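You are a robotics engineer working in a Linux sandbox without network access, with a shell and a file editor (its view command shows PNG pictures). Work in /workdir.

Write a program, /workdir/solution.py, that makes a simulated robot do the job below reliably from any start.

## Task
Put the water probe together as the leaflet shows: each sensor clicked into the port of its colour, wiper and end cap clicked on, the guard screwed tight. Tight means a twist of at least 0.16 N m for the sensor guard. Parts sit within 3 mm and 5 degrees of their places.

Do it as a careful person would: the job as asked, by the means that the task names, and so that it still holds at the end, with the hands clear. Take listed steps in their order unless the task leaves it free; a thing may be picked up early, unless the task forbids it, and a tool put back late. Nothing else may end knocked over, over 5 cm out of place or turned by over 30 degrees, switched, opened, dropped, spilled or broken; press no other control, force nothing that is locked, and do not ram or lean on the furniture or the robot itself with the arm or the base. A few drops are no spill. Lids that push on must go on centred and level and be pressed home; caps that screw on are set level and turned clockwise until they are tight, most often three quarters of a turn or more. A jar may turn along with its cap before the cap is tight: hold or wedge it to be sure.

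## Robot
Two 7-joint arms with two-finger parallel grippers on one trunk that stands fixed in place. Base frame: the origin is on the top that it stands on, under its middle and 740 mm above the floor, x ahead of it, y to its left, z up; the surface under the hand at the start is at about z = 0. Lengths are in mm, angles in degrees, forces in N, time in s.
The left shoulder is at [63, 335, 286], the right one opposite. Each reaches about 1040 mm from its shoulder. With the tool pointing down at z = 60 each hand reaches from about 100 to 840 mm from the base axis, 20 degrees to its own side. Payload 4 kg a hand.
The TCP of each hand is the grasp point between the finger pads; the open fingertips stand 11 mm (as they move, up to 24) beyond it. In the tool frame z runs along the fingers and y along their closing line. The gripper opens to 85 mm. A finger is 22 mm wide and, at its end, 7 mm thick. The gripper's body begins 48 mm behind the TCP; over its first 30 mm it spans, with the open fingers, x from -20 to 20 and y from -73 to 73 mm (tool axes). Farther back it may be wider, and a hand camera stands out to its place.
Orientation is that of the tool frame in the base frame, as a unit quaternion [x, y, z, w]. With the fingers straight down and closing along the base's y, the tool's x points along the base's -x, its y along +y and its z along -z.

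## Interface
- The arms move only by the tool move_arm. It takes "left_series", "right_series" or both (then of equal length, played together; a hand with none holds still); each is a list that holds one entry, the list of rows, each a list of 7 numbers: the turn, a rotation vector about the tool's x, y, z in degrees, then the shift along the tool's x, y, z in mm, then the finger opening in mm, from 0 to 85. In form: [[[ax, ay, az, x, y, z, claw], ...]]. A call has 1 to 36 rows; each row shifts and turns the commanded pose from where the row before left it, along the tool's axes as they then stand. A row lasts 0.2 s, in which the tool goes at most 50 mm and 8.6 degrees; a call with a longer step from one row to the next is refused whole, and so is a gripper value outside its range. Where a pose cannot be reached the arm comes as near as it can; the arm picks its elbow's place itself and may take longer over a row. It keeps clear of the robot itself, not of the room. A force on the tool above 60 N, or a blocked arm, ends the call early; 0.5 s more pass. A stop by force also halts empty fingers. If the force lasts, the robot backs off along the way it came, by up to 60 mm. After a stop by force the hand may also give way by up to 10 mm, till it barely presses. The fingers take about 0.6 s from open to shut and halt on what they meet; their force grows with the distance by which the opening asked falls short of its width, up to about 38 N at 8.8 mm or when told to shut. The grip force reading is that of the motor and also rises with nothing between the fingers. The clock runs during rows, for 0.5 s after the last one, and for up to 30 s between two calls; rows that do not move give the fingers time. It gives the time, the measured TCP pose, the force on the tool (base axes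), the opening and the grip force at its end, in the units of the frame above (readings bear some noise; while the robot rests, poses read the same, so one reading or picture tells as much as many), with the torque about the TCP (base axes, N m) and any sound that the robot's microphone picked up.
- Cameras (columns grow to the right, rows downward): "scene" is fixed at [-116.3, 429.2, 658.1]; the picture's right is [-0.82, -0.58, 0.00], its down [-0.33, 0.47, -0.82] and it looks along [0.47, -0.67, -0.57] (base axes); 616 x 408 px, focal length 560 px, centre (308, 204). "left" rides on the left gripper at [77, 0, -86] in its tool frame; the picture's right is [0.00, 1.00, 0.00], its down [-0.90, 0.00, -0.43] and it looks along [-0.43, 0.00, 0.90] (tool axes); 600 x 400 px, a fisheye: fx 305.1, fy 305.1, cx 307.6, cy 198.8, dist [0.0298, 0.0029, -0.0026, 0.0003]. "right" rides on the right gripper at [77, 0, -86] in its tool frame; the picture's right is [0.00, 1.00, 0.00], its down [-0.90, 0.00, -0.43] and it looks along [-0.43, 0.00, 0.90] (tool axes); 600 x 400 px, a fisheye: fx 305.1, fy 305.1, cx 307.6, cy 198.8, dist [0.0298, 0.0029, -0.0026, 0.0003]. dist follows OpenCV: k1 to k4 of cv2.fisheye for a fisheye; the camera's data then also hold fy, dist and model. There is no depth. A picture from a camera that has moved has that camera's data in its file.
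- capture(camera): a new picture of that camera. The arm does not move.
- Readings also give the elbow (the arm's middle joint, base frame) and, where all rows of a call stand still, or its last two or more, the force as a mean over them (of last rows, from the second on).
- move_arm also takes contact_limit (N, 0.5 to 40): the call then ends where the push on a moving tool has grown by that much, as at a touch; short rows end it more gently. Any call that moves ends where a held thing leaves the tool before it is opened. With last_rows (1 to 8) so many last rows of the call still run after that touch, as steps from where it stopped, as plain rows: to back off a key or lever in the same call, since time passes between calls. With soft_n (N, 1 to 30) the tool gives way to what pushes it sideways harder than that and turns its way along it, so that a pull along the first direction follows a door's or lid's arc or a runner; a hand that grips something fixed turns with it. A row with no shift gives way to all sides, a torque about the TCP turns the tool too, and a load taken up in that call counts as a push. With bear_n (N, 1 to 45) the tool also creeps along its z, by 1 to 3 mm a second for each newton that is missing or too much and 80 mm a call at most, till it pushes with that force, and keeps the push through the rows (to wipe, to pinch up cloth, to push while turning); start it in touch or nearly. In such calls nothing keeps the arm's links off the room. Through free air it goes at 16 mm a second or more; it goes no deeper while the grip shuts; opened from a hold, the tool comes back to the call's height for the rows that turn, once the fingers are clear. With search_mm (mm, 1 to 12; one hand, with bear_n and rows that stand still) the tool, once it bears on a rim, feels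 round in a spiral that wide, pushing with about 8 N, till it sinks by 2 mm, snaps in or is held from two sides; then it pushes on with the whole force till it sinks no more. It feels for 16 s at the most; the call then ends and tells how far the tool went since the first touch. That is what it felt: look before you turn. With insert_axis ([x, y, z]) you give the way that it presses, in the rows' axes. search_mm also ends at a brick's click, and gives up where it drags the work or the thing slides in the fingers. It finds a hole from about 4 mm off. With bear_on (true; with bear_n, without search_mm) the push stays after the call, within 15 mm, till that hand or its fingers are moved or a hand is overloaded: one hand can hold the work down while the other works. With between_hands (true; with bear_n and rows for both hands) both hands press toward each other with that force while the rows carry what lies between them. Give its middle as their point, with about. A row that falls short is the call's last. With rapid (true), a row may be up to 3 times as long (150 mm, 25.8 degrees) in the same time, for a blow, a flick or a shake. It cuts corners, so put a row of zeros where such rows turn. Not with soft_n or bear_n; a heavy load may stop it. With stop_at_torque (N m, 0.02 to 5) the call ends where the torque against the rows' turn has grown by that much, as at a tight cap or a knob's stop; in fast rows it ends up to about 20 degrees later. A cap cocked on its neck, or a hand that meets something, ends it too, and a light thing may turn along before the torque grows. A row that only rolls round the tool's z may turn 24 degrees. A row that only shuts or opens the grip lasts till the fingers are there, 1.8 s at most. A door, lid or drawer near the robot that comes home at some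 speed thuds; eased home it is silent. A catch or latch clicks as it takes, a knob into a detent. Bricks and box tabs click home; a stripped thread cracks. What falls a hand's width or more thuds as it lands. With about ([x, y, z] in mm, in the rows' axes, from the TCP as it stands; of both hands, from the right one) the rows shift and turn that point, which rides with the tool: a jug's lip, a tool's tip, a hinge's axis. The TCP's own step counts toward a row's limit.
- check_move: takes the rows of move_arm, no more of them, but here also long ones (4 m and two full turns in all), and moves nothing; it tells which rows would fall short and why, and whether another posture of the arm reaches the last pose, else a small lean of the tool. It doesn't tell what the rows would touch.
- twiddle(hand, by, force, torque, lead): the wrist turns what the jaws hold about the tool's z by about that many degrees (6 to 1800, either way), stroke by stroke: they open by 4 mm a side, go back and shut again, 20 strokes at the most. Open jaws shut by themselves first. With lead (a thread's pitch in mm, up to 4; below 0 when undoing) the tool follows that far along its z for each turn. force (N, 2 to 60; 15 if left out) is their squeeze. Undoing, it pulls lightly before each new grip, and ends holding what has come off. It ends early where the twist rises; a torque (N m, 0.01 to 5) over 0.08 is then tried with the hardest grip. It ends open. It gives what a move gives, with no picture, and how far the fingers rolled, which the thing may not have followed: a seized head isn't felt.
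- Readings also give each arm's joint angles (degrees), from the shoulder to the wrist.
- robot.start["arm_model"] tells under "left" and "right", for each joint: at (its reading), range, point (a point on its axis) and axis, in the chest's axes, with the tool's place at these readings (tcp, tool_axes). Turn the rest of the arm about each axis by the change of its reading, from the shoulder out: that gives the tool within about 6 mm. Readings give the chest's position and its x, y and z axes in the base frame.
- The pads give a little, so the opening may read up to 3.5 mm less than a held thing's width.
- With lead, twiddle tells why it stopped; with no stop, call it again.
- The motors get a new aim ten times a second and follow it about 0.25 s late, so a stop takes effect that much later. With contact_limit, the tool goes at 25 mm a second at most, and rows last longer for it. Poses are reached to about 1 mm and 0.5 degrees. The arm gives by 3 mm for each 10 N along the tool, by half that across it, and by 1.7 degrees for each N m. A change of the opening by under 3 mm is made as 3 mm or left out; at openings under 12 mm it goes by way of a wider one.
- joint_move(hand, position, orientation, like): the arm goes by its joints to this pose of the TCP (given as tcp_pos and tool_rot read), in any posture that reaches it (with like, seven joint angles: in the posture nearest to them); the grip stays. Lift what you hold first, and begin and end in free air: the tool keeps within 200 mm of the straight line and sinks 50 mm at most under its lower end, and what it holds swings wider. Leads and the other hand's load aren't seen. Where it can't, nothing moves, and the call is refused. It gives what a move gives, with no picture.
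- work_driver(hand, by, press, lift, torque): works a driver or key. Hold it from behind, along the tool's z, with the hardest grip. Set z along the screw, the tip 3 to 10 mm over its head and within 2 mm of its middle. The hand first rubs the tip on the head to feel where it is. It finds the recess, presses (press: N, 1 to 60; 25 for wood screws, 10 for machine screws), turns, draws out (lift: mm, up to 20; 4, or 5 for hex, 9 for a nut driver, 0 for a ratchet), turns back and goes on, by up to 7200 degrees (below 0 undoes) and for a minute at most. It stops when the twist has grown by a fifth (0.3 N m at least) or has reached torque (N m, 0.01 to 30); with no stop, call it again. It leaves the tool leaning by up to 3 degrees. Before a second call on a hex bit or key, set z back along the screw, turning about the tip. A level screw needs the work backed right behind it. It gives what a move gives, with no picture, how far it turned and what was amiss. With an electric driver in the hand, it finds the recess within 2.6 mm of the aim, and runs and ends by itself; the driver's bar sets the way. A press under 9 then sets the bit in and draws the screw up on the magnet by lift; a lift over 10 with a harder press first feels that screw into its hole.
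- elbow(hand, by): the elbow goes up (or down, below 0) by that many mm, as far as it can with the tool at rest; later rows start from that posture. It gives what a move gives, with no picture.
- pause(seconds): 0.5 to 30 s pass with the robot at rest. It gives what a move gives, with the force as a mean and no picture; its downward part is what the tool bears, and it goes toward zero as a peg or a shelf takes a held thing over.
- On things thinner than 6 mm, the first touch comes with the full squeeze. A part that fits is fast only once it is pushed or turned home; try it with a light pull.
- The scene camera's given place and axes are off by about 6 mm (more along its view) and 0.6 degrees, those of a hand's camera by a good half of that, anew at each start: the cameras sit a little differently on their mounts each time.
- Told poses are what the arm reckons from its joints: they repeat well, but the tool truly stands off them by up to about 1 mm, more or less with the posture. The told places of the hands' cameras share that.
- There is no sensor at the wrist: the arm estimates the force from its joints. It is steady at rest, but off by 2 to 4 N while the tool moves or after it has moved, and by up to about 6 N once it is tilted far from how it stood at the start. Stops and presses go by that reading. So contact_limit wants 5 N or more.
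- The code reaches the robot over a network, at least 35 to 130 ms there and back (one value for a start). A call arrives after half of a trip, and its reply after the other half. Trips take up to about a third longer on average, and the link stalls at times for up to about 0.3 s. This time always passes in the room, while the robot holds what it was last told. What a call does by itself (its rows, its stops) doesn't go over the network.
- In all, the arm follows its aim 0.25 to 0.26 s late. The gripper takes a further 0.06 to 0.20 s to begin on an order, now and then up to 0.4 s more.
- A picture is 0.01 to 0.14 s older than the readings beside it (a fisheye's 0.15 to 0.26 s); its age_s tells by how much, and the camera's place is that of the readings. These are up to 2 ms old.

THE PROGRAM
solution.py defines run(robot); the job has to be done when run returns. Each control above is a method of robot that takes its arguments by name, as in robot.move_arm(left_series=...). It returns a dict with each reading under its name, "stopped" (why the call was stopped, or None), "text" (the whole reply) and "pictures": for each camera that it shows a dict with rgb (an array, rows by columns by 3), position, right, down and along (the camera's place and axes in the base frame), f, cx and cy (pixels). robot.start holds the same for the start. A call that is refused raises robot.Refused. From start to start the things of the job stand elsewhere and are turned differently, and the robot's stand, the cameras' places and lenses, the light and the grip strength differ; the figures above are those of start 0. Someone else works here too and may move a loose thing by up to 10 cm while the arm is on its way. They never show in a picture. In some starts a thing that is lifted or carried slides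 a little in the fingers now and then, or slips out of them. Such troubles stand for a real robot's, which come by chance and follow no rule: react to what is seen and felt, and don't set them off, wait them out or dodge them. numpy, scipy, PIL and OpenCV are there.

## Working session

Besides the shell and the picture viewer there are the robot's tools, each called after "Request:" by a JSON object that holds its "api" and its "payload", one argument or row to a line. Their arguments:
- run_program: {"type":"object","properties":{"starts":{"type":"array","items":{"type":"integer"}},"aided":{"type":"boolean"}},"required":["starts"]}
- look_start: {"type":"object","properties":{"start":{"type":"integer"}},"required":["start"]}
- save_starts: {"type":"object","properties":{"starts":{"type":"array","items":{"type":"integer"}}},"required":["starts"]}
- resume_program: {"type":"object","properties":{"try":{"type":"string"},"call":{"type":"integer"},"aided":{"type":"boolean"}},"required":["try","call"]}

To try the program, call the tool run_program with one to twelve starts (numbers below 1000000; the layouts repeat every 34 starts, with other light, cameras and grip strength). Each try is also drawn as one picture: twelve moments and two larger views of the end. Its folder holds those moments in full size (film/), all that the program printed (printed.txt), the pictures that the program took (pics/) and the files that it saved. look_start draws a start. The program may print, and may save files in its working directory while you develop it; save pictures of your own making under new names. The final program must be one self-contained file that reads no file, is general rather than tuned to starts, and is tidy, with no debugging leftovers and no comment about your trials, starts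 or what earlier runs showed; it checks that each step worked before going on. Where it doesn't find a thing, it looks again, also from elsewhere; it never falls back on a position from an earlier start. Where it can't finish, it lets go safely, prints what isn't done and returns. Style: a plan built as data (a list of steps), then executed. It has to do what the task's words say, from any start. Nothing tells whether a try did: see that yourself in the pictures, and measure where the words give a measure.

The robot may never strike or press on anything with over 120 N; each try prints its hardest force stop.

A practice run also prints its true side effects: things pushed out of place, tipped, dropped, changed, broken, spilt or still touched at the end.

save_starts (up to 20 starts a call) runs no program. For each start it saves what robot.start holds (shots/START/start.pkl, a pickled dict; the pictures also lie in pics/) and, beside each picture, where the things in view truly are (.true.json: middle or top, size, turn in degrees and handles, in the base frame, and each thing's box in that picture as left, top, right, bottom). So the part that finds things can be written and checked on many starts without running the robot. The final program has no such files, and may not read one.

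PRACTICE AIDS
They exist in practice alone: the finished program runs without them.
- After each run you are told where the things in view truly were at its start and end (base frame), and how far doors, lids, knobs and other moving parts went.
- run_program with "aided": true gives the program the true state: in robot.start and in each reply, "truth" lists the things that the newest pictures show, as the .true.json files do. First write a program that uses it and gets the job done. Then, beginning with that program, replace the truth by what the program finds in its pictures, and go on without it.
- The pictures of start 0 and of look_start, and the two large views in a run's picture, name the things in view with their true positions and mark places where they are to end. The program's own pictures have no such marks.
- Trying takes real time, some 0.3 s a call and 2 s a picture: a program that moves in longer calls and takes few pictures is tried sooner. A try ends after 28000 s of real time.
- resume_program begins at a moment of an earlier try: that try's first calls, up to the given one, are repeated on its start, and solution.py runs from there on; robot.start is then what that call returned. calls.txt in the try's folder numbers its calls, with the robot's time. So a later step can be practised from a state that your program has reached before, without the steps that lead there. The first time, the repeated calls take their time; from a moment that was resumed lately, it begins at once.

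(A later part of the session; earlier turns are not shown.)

```bash
cd /workdir; cat src/75_bench.py src/80_steps.py src/90_run.py
```

```text
# ---------------------------------------------------------------- the bench

NEAR_SPOTS = [(-20, y) for y in (-310, -130, 130, 310)]
FAR_SPOTS = [(x, y) for y in (-480, -220, 0, 220, 480) for x in (-140, 40)]
SHOWN = 0.37        # the least support of an outline that is really there


class Bench:
    """What is known of the things on the table, and the looking that keeps it up to date."""

    def __init__(self, robot):
        self.robot = robot
        self.state = dict(robot.start, clicked=False)
        self.arms = [Arm(robot, side, self.state) for side in ("left", "right")]
        self.arms[0].other, self.arms[1].other = self.arms[::-1]
        self.site = None        # the board's frame as first seen
        self.board = None
        self.probe = None       # the frame of the probe's top
        self.ports = {"centre": np.zeros(3)}
        self.places = {}        # the frames of the loose parts
        self.fitted = []        # the parts that are fast on the probe
        self.origin = None      # the frame at which the held part was picked up
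        self.tried = []         # the tool frames of the grips that were tried

    def home(self, part):
        return self.probe @ frame(pos=self.ports[part.port] + part.seat * EZ)

    def stand(self, part):
        """Where a part is let go on the probe."""
        return shifted(self.home(part), THREAD_START * (part == GUARD) * EZ)

    def on_probe(self, part):
        """Whether a part stands loose at its place on the probe."""
        return part in self.places and np.linalg.norm((self.places[part] - self.stand(part))[:3, 3]) < 20

    def fasten(self, part):
        del self.places[part]
        self.fitted.append(part)

    def assembly(self, bars=True):
        """The probe with what is fast on it."""
        solids = Solids()
        for low, high, radius, colour in ((-0.1, 0, 25.2, "white"), (-13, -0.1, 25.2, "black"), (-62, -13, 29, "black")):
            solids.add_rod(*carry(self.probe, [low * EZ, high * EZ]), radius, colour)
        for name, port in self.ports.items():
            solids.add_rod(*carry(self.probe, [port, port + 0.2 * EZ]), 4.2, "black")
            if name != "centre":
                solids.add_rod(*carry(self.probe, [port, port + 0.1 * EZ]), 7.5, "any")
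        return sum((part.solids(self.home(part), bars) for part in self.fitted), solids)

    def ground(self):
        """The table and the board."""
        solids = Solids()
        solids.add_box(frame(), (-2000, -2000, -100), (2000, 2000, 0))
        solids.add_box(self.board, (*-np.array(BOARD_HALF), 0), (*BOARD_HALF, BOARD_TOP))
        return solids

    def fixtures(self):
        """The board's rack, holder and nest."""
        solids = Solids()
        solids.add_box(self.board, (-88, 46, 0), (-62, 209, 22))
        solids.add_box(self.board, (-19, 181, 0), (9, 209, 22))
        solids.add_rod(self.probe[:3, 3] * (1, 1, 0), self.probe[:3, 3] * (1, 1, 0) + 21 * EZ, 36)
        return solids

    def bounds(self):
        """The limits of the work space: the leaflet and the wall behind it, and both sides."""
        solids, site = Solids(), frame(pos=self.site[:3, 3])
        solids.add_box(site @ frame(turn(EY, 15), (116, 0, 0)), (0, -420, 0), (200, 420, 302))
        solids.add_box(site, (275, -2000, 0), (600, 2000, 2000))
        solids.add_box(site, (-300, -1100, 0), (600, -680, 2000))
        solids.add_box(site, (-300, 630, 0), (600, 1500, 130))
        return solids

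    def loose(self, without=None):
        return sum((part.solids(place) for part, place in self.places.items() if part != without), Solids())

    def things(self, without=None):
        """All that stands on the ground."""
        return self.bounds() + self.fixtures() + self.assembly() + self.loose(without)

    def room(self, without=None):
        return self.ground() + self.things(without)

    def robot_base(self):
        return trunk() + self.arms[0].column() + self.arms[1].column()

    def park(self, arm):
        """Bring an arm to its rest, raised and off to its own side."""
        side = np.sign(arm.kin.shoulder[1])
        spot = (200, side * np.clip(side * self.site[1, 3] + 540, 320, 600), 400)
        ways = [[frame(turn(EZ, yaw) @ DOWN, spot)] for yaw in range(0, 360, 30)]
        if np.linalg.norm(arm.tool[:3, 3] - spot) > 20:
            room = self.room()
            _, posture, _ = cheapest(arm, room, ways, tightness(room, ways, hand_balls(85), 20))
            arm.travel(posture, room)
            arm.rest = arm.posture

    def go(self, arm, posture, room):
        self.park(arm.other)
        arm.travel(posture, room)

    def look(self, arms, target, directions, distance, unlike=()):
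        """A view of target along one of the directions, turned away from the views in unlike."""
        aim = turn(EZ, np.arange(0, 360, 30.0)) @ turn(EX, -8.0)
        cameras = np.array([axis_frame(target - distance * way, way) @ frame(rot) for way in directions for rot in aim])
        ways, room = (cameras @ inverse(CAMERA))[:, None], self.room()
        costs = tightness(room, ways, hand_balls(85), 15) + 30
        for view in unlike:
            costs += (10 * cameras[:, :3, 0] @ view.camera[:3, 0] + 30 * (cameras[:, :3, 2] @ view.camera[:3, 2]) ** 4) / len(unlike)
        arm, posture, _ = cheapest_arm(arms, room, ways, costs)
        if arm.opening < 85:
            arm.set_opening(85)
        self.go(arm, posture, room)
        return arm.capture()

    def look_twice(self, target, tilt, distance):
        """Two views of target from different sides, by the same camera."""
        directions = cone(tilt, range(0, 360, 60))
        first = self.look(self.arms, target, directions, distance)
        return [first, self.look([first.arm], target, directions, distance, [first])]

    def sweep(self, spots, arms):
        """Views from above of the spots, given from the board's middle, that can be reached."""
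        views = []
        for spot in sorted(spots, key=lambda spot: abs(spot[1] + self.site[1, 3] - arms[0].tool[1, 3])):
            with suppress(Setback):
                views.append(self.look(arms, self.site[:3, 3] + (*spot, 0), [-EZ, *cone(15, (0, 90, 270))], 310))
        return views

    def scene(self):
        return View(self.arms[0].call("capture", camera="scene")["pictures"]["scene"])

    def move_board(self, views, step, yaws):
        """Find the board again; the probe goes along with it. Tells whether it was seen."""
        patch = Patch(self.site[:2, 3] - (290, 420), self.site[:2, 3] + (260, 420), BOARD_TOP / 2, step)
        yaw = np.degrees(np.arctan2(self.board[1, 0], self.board[0, 0]))
        board, score = find_board(views, trunk() + self.assembly(), patch, yaw + yaws)
        note("board", board[:3, 3], np.degrees(np.arctan2(board[1, 0], board[0, 0])), score)  # DEV
        if score > 0.5:
            self.board = board
        return score > 0.5

    def refit_probe(self, view, spread, held=Solids()):
        """Correct the probe's frame by a view. Tells whether the probe shows there."""
        shape = self.assembly(bars=False).moved(inverse(self.probe))
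        probe, support = fit(shape, self.probe, (spread, spread, 0, 0, 0, spread), [view], self.fixtures() + self.loose() + held)
        note_fit("probe", None, self.probe, probe, support, self.assembly(bars=False), [view])  # DEV
        if support > SHOWN:
            self.probe = probe
        return support > SHOWN

    def check_probe(self, arm):
        """Look at the probe; if it has gone, find it again with the board."""
        def look():
            return self.look([arm], self.probe[:3, 3] + 10 * EZ, cone(28, range(0, 360, 60)), 230)

        if self.refit_probe(look(), 2.5):
            return
        before = self.board
        self.move_board([self.scene(), *self.sweep(NEAR_SPOTS, self.arms)], 3.0, np.arange(-30, 31, 1.0))
        probe = self.board @ inverse(before) @ self.probe
        if np.linalg.norm((probe - self.probe)[:3, 3]) > 4:
            self.probe = probe
        self.refit_probe(look(), 5)
        raise Setback("the probe was not where it had been")

    def refit(self, part, place, views, spread):
        """The frame and the support of a part near place, for a spread about its middle."""
        middle = frame(pos=part.length / 2 * EZ)
        blocks = self.ground() + self.fixtures() + self.assembly() + self.loose(part)
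        pivot, support = fit(part.solids(inverse(middle), bars=False), place @ middle, spread, views, blocks)
        note_fit("rest", part, place, pivot @ inverse(middle), support, part.solids(place, bars=False), views)  # DEV
        return pivot @ inverse(middle), support

    def refit_resting(self, part, place, views, shift):
        """The same for a part that stands or lies on the board or the table."""
        if upright(place):
            ground = self.ground() + (self.fixtures() if part.plug else Solids())
            return self.refit(part, part.resting(place, ground), views, (shift, shift, 0.2, 0.3, 0.3, 0))
        if len(views) > 1:
            place, _ = self.refit(part, part.resting(place, self.ground()), views, (2, shift, shift, shift, 3, 0))
        return self.refit(part, part.resting(place, self.ground()), views, (0.2, shift, shift, shift, 0.3, 0))

    def spot(self, part, views):
        """The frame at which the views show a part, or None."""
        eyes = np.array([view.camera[:2, 3] for view in views])
        low = np.maximum(eyes.min(axis=0) - 280, (-60, self.site[1, 3] - 620))
        high = np.minimum(eyes.max(axis=0) + 280, self.site[:2, 3] + (260, 620))
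        blocks = self.robot_base() + self.assembly() + self.bounds()

        def best_of(guesses):
            fits = [(None, 0.0)]
            for place in (place for score, place in guesses if score > 0.25):
                points = part.balls(place)[None, :, :3]
                worth = [view.shows(points, blocks).mean() ** 2 / np.linalg.norm(view.camera[:3, 3] - place[:3, 3])
                         for view in views]
                fits.append(self.refit_resting(part, place, [views[i] for i in np.argsort(worth)[-4:]], 5))
            return max(fits, key=lambda result: result[1])

        fits = [best_of([standing_guess(part, views, blocks, low, high)])]
        if fits[0][1] < SHOWN + 0.08 and part != CAP:
            fits.append(best_of(lying_guesses(part, views, blocks, low, high)))
            if part == GUARD and fits[1][1] > 0:
                fits.append(best_of([(1, fits[1][0] @ frame(pos=along * EZ)) for along in (-20, 20)]))
        place, support = max(fits, key=lambda result: result[1])
        return place if support > SHOWN - 0.07 else None

    def spot_all(self, views):
        for part in PARTS[::-1]:
            place = None if part in self.fitted or self.on_probe(part) or not views else self.spot(part, views)
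            if place is not None:
                self.places[part] = place

    def look_over(self):
        """See anew where the probe and the loose parts are."""
        views = self.sweep(NEAR_SPOTS, self.arms)
        if views and not self.on_probe(GUARD):
            with suppress(Setback):
                self.check_probe(views[-1].arm)
        self.spot_all(views)

    def find_on_probe(self, part):
        """Look for a part at or just above its place on the probe. Tells whether it is there."""
        place, play = self.stand(part), 5 if part == GUARD else 1
        views = self.look_twice(carry(place, 0.6 * part.length * EZ), 30, 220)
        place, support = self.refit(part, place, views, (play, play, play, 4, 4, 0))
        self.places.pop(part, None)
        if support > SHOWN:
            self.places[part] = place
        return self.on_probe(part)

    def locate(self, part):
        """Find a loose part from close by, searching ever wider if it is not where it was."""
        lost = part not in self.places and self.origin is not None
        if (lost or self.on_probe(part)) and self.find_on_probe(part):
            return
        for spots in (None, None, NEAR_SPOTS, None, None, FAR_SPOTS, None, None):
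            views = self.sweep(spots, self.arms) if spots else []
            if not spots and part in self.places:
                views = self.look_twice(carry(self.places[part], part.length / 2 * EZ), 24, 200)
                place, support = self.refit_resting(part, self.places.pop(part), views, 4)
                if support > SHOWN:
                    self.places[part] = ribs_down(place, views) if part == GUARD else place
                    return
            place = self.spot(part, views) if views else None
            if place is not None:
                self.places[part] = place
        if not self.find_on_probe(part):
            raise Setback(f"the {part.name} is nowhere to be seen")


# ---------------------------------------------------------------- handling a part

FIRM = (0.5, 0.5, 0.5, 0.6, 0.8, 0)     # the spread of a held part that has not slid
SLID = (1.5, 0.6, 5, 1, 6, 0)
DRAG = 35.0
HOPS = [(0, 0), (2, 0), (-2, 0), (0, 2), (0, -2), (4, 0), (-4, 0), (2, 2), (-2, -2), (2, -2), (-2, 2)]


def grasp(arm, part, place):
    """Shut the fingers on a part, which they centre between them."""
    held = inverse(arm.tool) @ place
    rot = swing(held[:3, 2], held[:3, 2] * (1, 0, 1)) @ held[:3, :3]
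    arm.set_opening(0)
    arm.part, arm.held = part, frame(rot, carry(held, part.hold * EZ) * (1, 0, 1) - part.hold * rot[:, 2])
    arm.check_hold()


def reach(arm, goal, part):
    """Bring the open fingers to a tool frame near a part."""
    if arm.feel(goal, 5) and arm.feel(goal, 5) and np.linalg.norm((goal - arm.tool)[:3, 3]) > 3:
        raise Setback(f"something is in the way to the {part.name}")


def pick_up(bench, grip):
    """Lift a part with a chosen grip."""
    arm, part = grip.arm, grip.part
    place = bench.places[part]
    tool = inverse(place) @ grip.way[-1]
    note("grip", arm.side, part.hold, grip.opening, "lean", angle_between(-tool[:3, 2], EZ), tool[2, 0], carry(inverse(tool), part.hold * EZ))  # DEV
    bench.check_probe(arm)
    bench.tried.append(grip.way[-1])
    arm.set_opening(grip.opening)
    bench.go(arm, arm.best_posture([grip.way[0], grip.way[-1]], bench.room(part))[1], bench.room())
    for distance, shift in ((22, 2.0), (0, 1.0)):
        place, support = bench.refit_resting(part, place, [arm.capture()], shift)
        if support < SHOWN - 0.04:
            raise Setback(f"the {part.name} is no longer where it was")
        reach(arm, place @ tool @ frame(pos=-distance * EZ), part)
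    grasp(arm, part, place)
    bench.origin, bench.state["clicked"] = bench.places.pop(part), False
    arm.rise(45)
    arm.check_hold()


def measure(arm, view, blocks, spread, pitch=0.0):
    """The held part's frame in the tool's as a view shows it, and the support."""
    place = arm.tool @ arm.held
    along, across = place[:3, 2], unit(np.cross(arm.tool[:3, 1], place[:3, 2]))
    pivot = frame(np.array([across, np.cross(along, across), along]).T, carry(place, arm.part.hold * EZ))
< truncated lines 302-387 >
...h.places[part] = place
    arm.set_opening(part.width + {WIPER: 9, GUARD: 24, CAP: 24}.get(part, 5))
    arm.withdraw(bench.room())


def free_places(bench, part):
    """Frames at which a part could be set down, at the spots with the most room round them."""
    spots = carry(bench.board, [(x, y, 40) for x in (-40, 0) for y in (-360, -310, -170, -130, 130, 170, 310, 360)])
    room = np.minimum((bench.things(part) + bench.robot_base()).gap(spots[:, None], 0), 110)
    for spot in spots[np.argsort(np.linalg.norm(spots - bench.places[part][:3, 3], axis=1) / 12 - room)[:3]]:
        axes = [EZ] if part == CAP else turn(EZ, np.array([90.0, 270, 135, 225, 45, 315])) @ EX
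        for axis in axes:
            yield part.resting(axis_frame(spot - part.length / 2 * axis, axis), bench.ground())


def plan_move(bench, part):
    """A grip and a goal for setting a part down where it is easy to take, or None."""
    place = bench.places[part]
    if not choose_grip(bench, part, place, place):
        return None
    for goal in free_places(bench, part):
        later = choose_grip(bench, part, goal, bench.stand(part))
        grip = later and later.cost < 150 and choose_grip(bench, part, place, goal)
        if grip:
            return grip, goal
    return None


def plan_drag(bench, part):
    """The arm, its posture and the tool's way for drawing a part by its top towards more room."""
    place, room = bench.places[part], bench.room(part)
    balls, things = part.balls(place), bench.things(part) + bench.robot_base()
    if (balls[:, 2] - balls[:, 3]).max() < BOARD_TOP - 1:
        things.boxes.append(bench.ground().boxes[1])
    tops = [carry(place, part.length * EZ)] if upright(place) else [
        carry(place, hold * EZ) + replace(part, holds=(hold,)).width / 2 * EZ for hold in part.holds]
    rots = [swing(-EZ, way) @ turn(EZ, yaw) @ DOWN for way in (-EZ, *cone(25, range(0, 360, 60))) for yaw in range(0, 360, 30)]
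    ways, costs = [], []
    for shift in DRAG * turn(EZ, np.arange(0, 360, 30.0)) @ EX:
        gaps = np.array([things.gap(balls[:, None, :3] + share * shift, balls[:, 3:]) for share in (0, 0.25, 0.5, 1)])
        if gaps.min() > min(gaps[0].min(), 0) - 1:
            above = things.gap((tops[0] + shift + 90 * EZ)[None, None], 0)[0]
            for top in tops:
                tools = [frame(rot, top - (fingertip(0) + 12 * np.hypot(*rot[:2, 2])) * rot[:, 2]) for rot in rots]
                ways += [[shifted(tool, move) for move in (30 * EZ, 0, shift / 2, shift)] for tool in tools]
                costs += [60 * np.hypot(*rot[:2, 2]) - 4 * np.minimum(gaps[1:], 30).mean() - min(above, 110) for rot in rots]
    if not ways:
        raise Setback(f"the {part.name} is shut in")
    costs = np.array(costs) - min(costs) + tightness(room, ways, hand_balls(0), 0.8)
    arm, posture, index = cheapest_arm(bench.arms, room, ways, costs)
    return arm, posture, ways[index]


def drag(bench, part):
    arm, posture, way = plan_drag(bench, part)
    arm.set_opening(0)
    bench.go(arm, posture, bench.room())
    arm.feel(shifted(way[1], -6 * EZ), 2.5)
    note("drag", arm.tool[2, 3] - way[1][2, 3], way[-1][:3, 3] - way[1][:3, 3], true_of(arm, part))  # DEV
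    arm.slide(shifted(arm.tool, way[-1][:3, 3] - way[1][:3, 3] - EZ), 4, contact_limit=14)
    arm.rise(50)
    note("dragged", true_of(arm, part))  # DEV


def make_way(bench, part):
    """Move a part that cannot be put on from where it is, or else a part close by, to where there is room."""
    balls = part.balls(bench.places[part])
    gaps = {other: other.solids(bench.places[other]).gap(balls[None, :, :3], balls[:, 3])[0] for other in PARTS
            if other in bench.places and not (other.plug and upright(bench.places[other]))}
    for other in sorted((other for other in gaps if gaps[other] < (20 if part in gaps else 70)), key=gaps.get):
        if other != part:
            bench.locate(other)
        move = plan_move(bench, other)
        if move:
            grip, goal = move
            note("moving aside", other.name, goal[:3, 3], goal[:3, 2])  # DEV
            pick_up(bench, grip)
            set_down(bench, grip.arm, goal, 0)
            let_go(bench, grip.arm, goal)
            return
    if part not in gaps:
        raise Setback(f"there is no way to grip the {part.name}")
    drag(bench, part)


def put_on(bench, part):
    """Bring a part to its place on the probe and let it stand there."""
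    for _ in range(5):
        bench.locate(part)
        if bench.on_probe(part):
            return
        grip = choose_grip(bench, part, bench.places[part], bench.stand(part))
        if grip:
            pick_up(bench, grip)
            set_down(bench, grip.arm, bench.stand(part), {GUARD: 72, CAP: 7}.get(part, PLUG))
            let_go(bench, grip.arm, bench.stand(part))
            return
        make_way(bench, part)
    raise Setback(f"there is no way to grip the {part.name}")


def come_above(bench, part, point, opening, yaws, height):
    """Bring a hand, pointing down, to some height above a point of a part on the probe. Returns its arm."""
    ways = [[frame(turn(EZ, yaw) @ DOWN, point + rise * EZ) for rise in (height, 0)] for yaw in yaws]
    room = bench.room(part)
    arm, posture, _ = cheapest_arm(bench.arms, room, ways, tightness(room, ways, hand_balls(opening), 1.0))
    arm.set_opening(opening)
    bench.go(arm, posture, bench.room())
    return arm


# ---------------------------------------------------------------- the steps

TIGHT = 0.3             # N m
STROKE = 130.0          # degrees


def find_bench(bench):
    """Find the board in the pictures from where the cameras stand, or else from higher up."""
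    patch = Patch((0, -760), (700, 760), BOARD_TOP / 2, 5.0)
    for _ in range(2):
        views = [bench.scene()] + [arm.capture() for arm in bench.arms]
        board, score = find_board(views, trunk(), patch, np.arange(-45, 46, 3.0))
        note("board", board[:3, 3], score)  # DEV
        if score > 0.55:
            bench.site = bench.board = board
            bench.probe = board @ frame(pos=(-15, 0, PROBE_TOP))
            return
        for arm in bench.arms:
            arm.slide(frame(arm.tool[:3, :3], (300, arm.tool[1, 3], 430)))
    raise Setback("the board is not to be seen")


def read_ports(bench, arm):
    """Look at the ports from several sides: this gives their places and colours, and the camera's mount."""
    arm.mount, arm.calibrated = np.eye(4), False
    views, sightings = [], []
    for tilt, distance in ((10, 260), (35, 180), (35, 200), (10, 170), (35, 180), (25, 230), (25, 200)):
        views.append(bench.look([arm], bench.probe[:3, 3], cone(tilt, range(0, 360, 45)), distance, views))
        ports = find_ports(views[-1], bench.probe, 12 if sightings else 45)
        if ports:
            sightings.append((views[-1], ports[0]))
            mount, bench.probe, misfit = calibrate(sightings, bench.probe)
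            note("calibration", len(sightings), mount[:3, 3], bench.probe[:3, 3], misfit, ports[1])  # DEV
            if len(sightings) >= 5 and misfit < 1.2:
                arm.mount, arm.calibrated = mount, True
                order = min(permutations(sensor.port for sensor in SENSORS),
                            key=lambda order: np.abs(wrap(ports[1] - [HUES[colour][0] for colour in order])).sum())
                bench.ports.update(zip(order, port_points(np.eye(4))))
                return views
    raise Setback("the probe's ports are not to be seen")


def survey(bench):
    """Find the probe and all the parts."""
    find_bench(bench)
    clear_hands(bench)
    views = []
    for arm in bench.arms:
        views += read_ports(bench, arm)
        views += bench.sweep([spot for spot in NEAR_SPOTS if spot[1] * arm.kin.shoulder[1] > 0], [arm])
    bench.move_board(views, 2.0, np.arange(-4, 4.1, 0.5))
    bench.site = bench.board
    bench.spot_all(views)


def click_home(bench, part):
    """Put a part on, and press it down with shut fingertips, ever harder, until it clicks."""
    put_on(bench, part)
    top = carry(bench.home(part), (part.length + fingertip(0)) * EZ)
    arm = come_above(bench, part, top, 0, range(0, 360, 15), 30)
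    for height, step in ((8, 5), (-7, 2)):
        arm.feel(frame(arm.tool[:3, :3], top + height * EZ), step)
    note("touched", arm.tool[2, 3] - top[2])  # DEV
    for force in (16, 24, 31, 38, 45):
        if arm.tool[2, 3] > top[2] - 4 and not bench.state["clicked"]:
            arm.play(arm.still(8), bear_n=force)
    height = arm.tool[2, 3] - top[2]
    note("pressed", bench.state["clicked"], force, height, true_of(arm, part))  # DEV
    arm.rise(50)
    if abs(height) > 4:
        raise Setback(f"the {part.name} is not in its place")
    if not bench.state["clicked"]:
        raise Setback(f"the {part.name} did not click")
    bench.fasten(part)


def take_guard(bench):
    """Take the guard, where it stands round the sensors, by its upper ring from above. Returns the arm,
    and how far the highest point of its foot stood above its seat."""
    if not bench.find_on_probe(GUARD):
        raise Setback("the guard is not on the probe")
    place = bench.places[GUARD]
    ring = carry(place, GUARD.hold * EZ)
    lean = (ring - bench.probe[:3, 3]) * (1, 1, 0)
    yaws = np.degrees(np.arctan2(lean[1], lean[0])) + np.arange(90, 450, 180 if np.linalg.norm(lean) > 3 else 30)
    arm = come_above(bench, GUARD, ring + 10 * EZ, 85, yaws, 45)
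    closer, support = bench.refit(GUARD, place, [arm.capture()], (1, 1, 0.3, 0.5, 0.5, 0))
    place = closer if support > SHOWN else place
    foot, ring = place[:3, 3], carry(place, GUARD.hold * EZ)
    across = arm.tool[:3, 1]
    reach(arm, frame(arm.tool[:3, :3], ring + 10 * EZ - across * np.clip((ring - foot) @ across, -8, 8)), GUARD)
    grasp(arm, GUARD, place)
    return arm, foot[2] - bench.home(GUARD)[2, 3] + GUARD.width / 2 * np.hypot(*place[:2, 2])


def set_on_thread(bench, arm):
    """Lift the guard off the rim of the neck, and lower it again, level and centred."""
    seat = bench.home(GUARD)
    arm.rise(NECK + 3 - arm.above(seat), 3)
    spot = aim(bench, arm, seat)
    arm.settle(arm.aligned(shifted(spot, (NECK + 3) * EZ)))
    sink(arm, shifted(spot, (THREAD_START - 2) * EZ))
    note("neck", arm.above(seat), true_of(arm, GUARD))  # DEV
    if arm.above(seat) > (THREAD_START + NECK) / 2:
        feel_round(arm)
        note("neck searched", arm.above(seat), true_of(arm, GUARD))  # DEV
    arm.roll(60, 8, bear_n=6, stop_at_torque=TIGHT)
    note("neck turned", arm.above(seat), true_of(arm, GUARD))  # DEV


def turn_tight(bench, arm):
    """Turn the guard, stroke by stroke about the middle of the wrist's range, until it stops twice running."""
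    arm.roll(36, 8, bear_n=6, stop_at_torque=TIGHT)
    stops = 0
    for _ in range(16):
        arm.set_opening(GUARD.width + 16)
        if not stops:
            arm.roll(-STROKE / 2 - arm.kin.wrist(arm.posture), 20)
        if arm.link_gap(arm.posture[None], bench.room(), arm.other.solids(arm.other.posture))[0] < 12:
            raise Setback(f"the {arm.side} arm has no room to turn the guard")
        reply = arm.call("twiddle", hand=arm.side, by=STROKE, force=30, torque=TIGHT, lead=PITCH)
        note("twiddled", reply["stopped"], reply["fingers rolled"], true_of(arm, GUARD), true_of(arm, None))  # DEV
        stops = stops + 1 if "torque" in (reply["stopped"] or "") else 0
        if stops > 1 and reply["fingers rolled"] < 20:
            return
    raise Setback("the guard does not get tight")


def screw_on(bench, part):
    """Put the guard on, set it level on its thread, and turn it until it is tight."""
    put_on(bench, part)
    for _ in range(4):
        arm, height = take_guard(bench)
        note("guard stands at", height)  # DEV
        if height < NECK - 2.7:
            break
        set_on_thread(bench, arm)
        let_go(bench, arm, bench.stand(part))
    else:
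        raise Setback("the guard does not go over the neck")
    turn_tight(bench, arm)
    let_go(bench, arm, bench.home(part))
    if not bench.find_on_probe(part) or bench.places[part][2, 3] > bench.home(part)[2, 3] + 3.5:
        raise Setback("the guard is not screwed home")
    bench.fasten(part)


def clear_hands(bench):
    for arm in bench.arms:
        bench.park(arm)


def put_back(bench, arm):
    """Set the held part down where it was picked up, or else lower it to what is below."""
    part, origin = arm.part, bench.origin
    for _ in range(2):
        with suppress(Setback):
            arm.check_hold()
            arm.rise(np.clip(hover_height(part) - arm.above(bench.home(part)), 0, 100))
            set_down(bench, arm, origin, part.plug * upright(origin))
            let_go(bench, arm, origin)
            return
    arm.check_hold()
    balls = part.balls(arm.tool @ arm.held)
    lowest = shifted(arm.tool, -(balls[:, 2] - balls[:, 3]).min() * EZ)
    for _ in range(3):
        arm.feel(lowest, 5)


def back_off(bench):
    """Put back what is carried, and draw back the hands."""
    for arm in bench.arms:
        if arm.part and arm.part not in bench.places:
            with suppress(Setback):
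                put_back(bench, arm)
        arm.part = None
        if arm.tool[2, 3] < 250:
            if arm.read("gripper_width") > 4:
                arm.set_opening(min(arm.read("gripper_width") + 8, 85))
            arm.withdraw(bench.room())


# ---------------------------------------------------------------- the plan

ATTEMPTS = 6
PLAN = [
    ("find the probe and its parts", survey, ()),
    ("click in the red sensor", click_home, (RED,)),
    ("click in the blue sensor", click_home, (BLUE,)),
    ("click in the green sensor", click_home, (GREEN,)),
    ("click in the yellow sensor", click_home, (YELLOW,)),
    ("click in the wiper", click_home, (WIPER,)),
    ("screw the guard tight", screw_on, (GUARD,)),
    ("click on the end cap", click_home, (CAP,)),
    ("take the hands clear", clear_hands, ()),
]


def carry_out(bench, name, action, arguments):
    """Try one step until it has worked, looking the bench over again after a setback. Tells whether it did."""
    for attempt in range(ATTEMPTS):
        try:
            note("STEP", name)  # DEV
            if attempt and arguments:
                bench.look_over()
            action(bench, *arguments)
            print(f"Done: {name}.")
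            return True
        except Setback as setback:
            print(f"Setback, trying to {name}: {setback}.")
            note("SETBACK", setback)  # DEV
            with suppress(Setback):
                back_off(bench)
    return False


def run(robot):
    bench = Bench(robot)
    for index, step in enumerate(PLAN):
        if not carry_out(bench, *step):
            print("Not done: " + "; ".join(name for name, _, _ in PLAN[index:]) + ".")
            return
    print("The probe is put together.")
```

```bash
cd /workdir; sed -n 28,140p src/80_steps.py
```

```text
    tool = inverse(place) @ grip.way[-1]
    note("grip", arm.side, part.hold, grip.opening, "lean", angle_between(-tool[:3, 2], EZ), tool[2, 0], carry(inverse(tool), part.hold * EZ))  # DEV
    bench.check_probe(arm)
    bench.tried.append(grip.way[-1])
    arm.set_opening(grip.opening)
    bench.go(arm, arm.best_posture([grip.way[0], grip.way[-1]], bench.room(part))[1], bench.room())
    for distance, shift in ((22, 2.0), (0, 1.0)):
        place, support = bench.refit_resting(part, place, [arm.capture()], shift)
        if support < SHOWN - 0.04:
            raise Setback(f"the {part.name} is no longer where it was")
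        reach(arm, place @ tool @ frame(pos=-distance * EZ), part)
    grasp(arm, part, place)
    bench.origin, bench.state["clicked"] = bench.places.pop(part), False
    arm.rise(45)
    arm.check_hold()


def measure(arm, view, blocks, spread, pitch=0.0):
    """The held part's frame in the tool's as a view shows it, and the support."""
    place = arm.tool @ arm.held
    along, across = place[:3, 2], unit(np.cross(arm.tool[:3, 1], place[:3, 2]))
    pivot = frame(np.array([across, np.cross(along, across), along]).T, carry(place, arm.part.hold * EZ))
    local = inverse(pivot) @ place
    pivot, support = fit(arm.part.solids(local, bars=False), pivot @ frame(turn(EY, pitch)), spread, [view], blocks)
    note_fit("held", arm.part, place, pivot @ local, support, arm.part.solids(place, bars=False), [view])  # DEV
    return inverse(arm.tool) @ pivot @ local, support


def has_slid(bench, arm):
    """Look at the held part, and take up any slide in the fingers. Tells whether there was one."""
    view, blocks = arm.capture(), bench.assembly()
    arm.check_hold()
    _, firm = measure(arm, view, blocks, FIRM)
    held, support = measure(arm, view, blocks, SLID)
    if support < SHOWN:
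        held, support = max([(held, support)] + [measure(arm, view, blocks, SLID, pitch) for pitch in (-30, -15, 15, 30)],
                            key=lambda result: result[1])
    slid = support > max(firm + 0.03, SHOWN) and np.linalg.norm((held - arm.held)[:3, 3]) > 2.5
    if slid:
        note("SLID", (held - arm.held)[:3, 3], angle_between(held[:3, 2], arm.held[:3, 2]))  # DEV
        arm.held = held
    return slid


def hover(bench, arm, goal):
    """Carry the held part to above goal."""
    for _ in range(4):
        room = bench.room()
        _, posture, _ = cheapest(arm, room, *place_ways(arm.part, goal, inverse(arm.held), room, -1.0))
        bench.go(arm, posture, room)
        if not has_slid(bench, arm):
            return
    raise Setback(f"the {arm.part.name} keeps sliding in the fingers")


def aim(bench, arm, goal):
    """Where to send the held part's foot so that it comes to goal, by a picture of it from just above."""
    view, part = arm.capture(), arm.part
    held, support = measure(arm, view, bench.assembly(), FIRM)
    if support > SHOWN - 0.07:
        goal = shifted(goal, arm.tool[:3, :3] @ (arm.held - held)[:3, 3] * (1, 1, 0))
    before = bench.home(part)
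    if part != GUARD and np.linalg.norm((goal - before)[:3, 3]) < 10:
        bench.refit_probe(view, 1.0, part.solids(arm.tool @ arm.held))
    return shifted(goal, (bench.home(part) - before)[:3, 3])


def sink(arm, goal):
    """Lower the held part towards goal until it stands on something."""
    for _ in range(3):
        before = arm.above(goal)
        if not arm.feel(arm.aligned(goal), 2.5) or before - arm.above(goal) < 1.5 or arm.above(goal) < 4:
            break


def feel_round(arm):
    """Press down and feel round for the opening."""
    arm.play(arm.still(4), bear_n=8, search_mm=4, insert_axis=(arm.tool[:3, :3].T @ -EZ).tolist())


def set_down(bench, arm, goal, depth):
    """Lower the held part into a place of some depth; where it stands up on the rim, try a little to the side."""
    part, probe = arm.part, bench.probe
    hover(bench, arm, goal)
    for hop in HOPS:
        arm.feel(arm.aligned(shifted(goal, (depth + 12) * EZ)), 5)
        across = unit(arm.tool[:3, 1] * (1, 1, 0))
        bench.probe = probe
        spot = shifted(aim(bench, arm, goal), hop[0] * np.cross(across, EZ) + hop[1] * across)
        arm.settle(arm.aligned(shifted(spot, (depth + 4) * EZ)))
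        sink(arm, shifted(spot, -2 * EZ))
        note("lowered", hop, arm.above(goal), "foot off", (arm.tool @ arm.held - spot)[:2, 3], true_of(arm, part))  # DEV
        if part == CAP and depth and arm.above(goal) > 3.5:
            feel_round(arm)
            note("searched", arm.above(goal), true_of(arm, part))  # DEV
        arm.check_hold()
        if arm.above(goal) < max(depth / 2, 4):
            return
        arm.rise(hover_height(part) - arm.above(goal))
        if has_slid(bench, arm):
            hover(bench, arm, goal)
    raise Setback(f"the {part.name} does not go in")


def let_go(bench, arm, place):
    """Open the fingers, leave the held part standing at place, and draw the hand back."""
    part, arm.part = arm.part, None
    bench.places[part] = place
    arm.set_opening(part.width + {WIPER: 9, GUARD: 24, CAP: 24}.get(part, 5))
    arm.withdraw(bench.room())


def free_places(bench, part):
```

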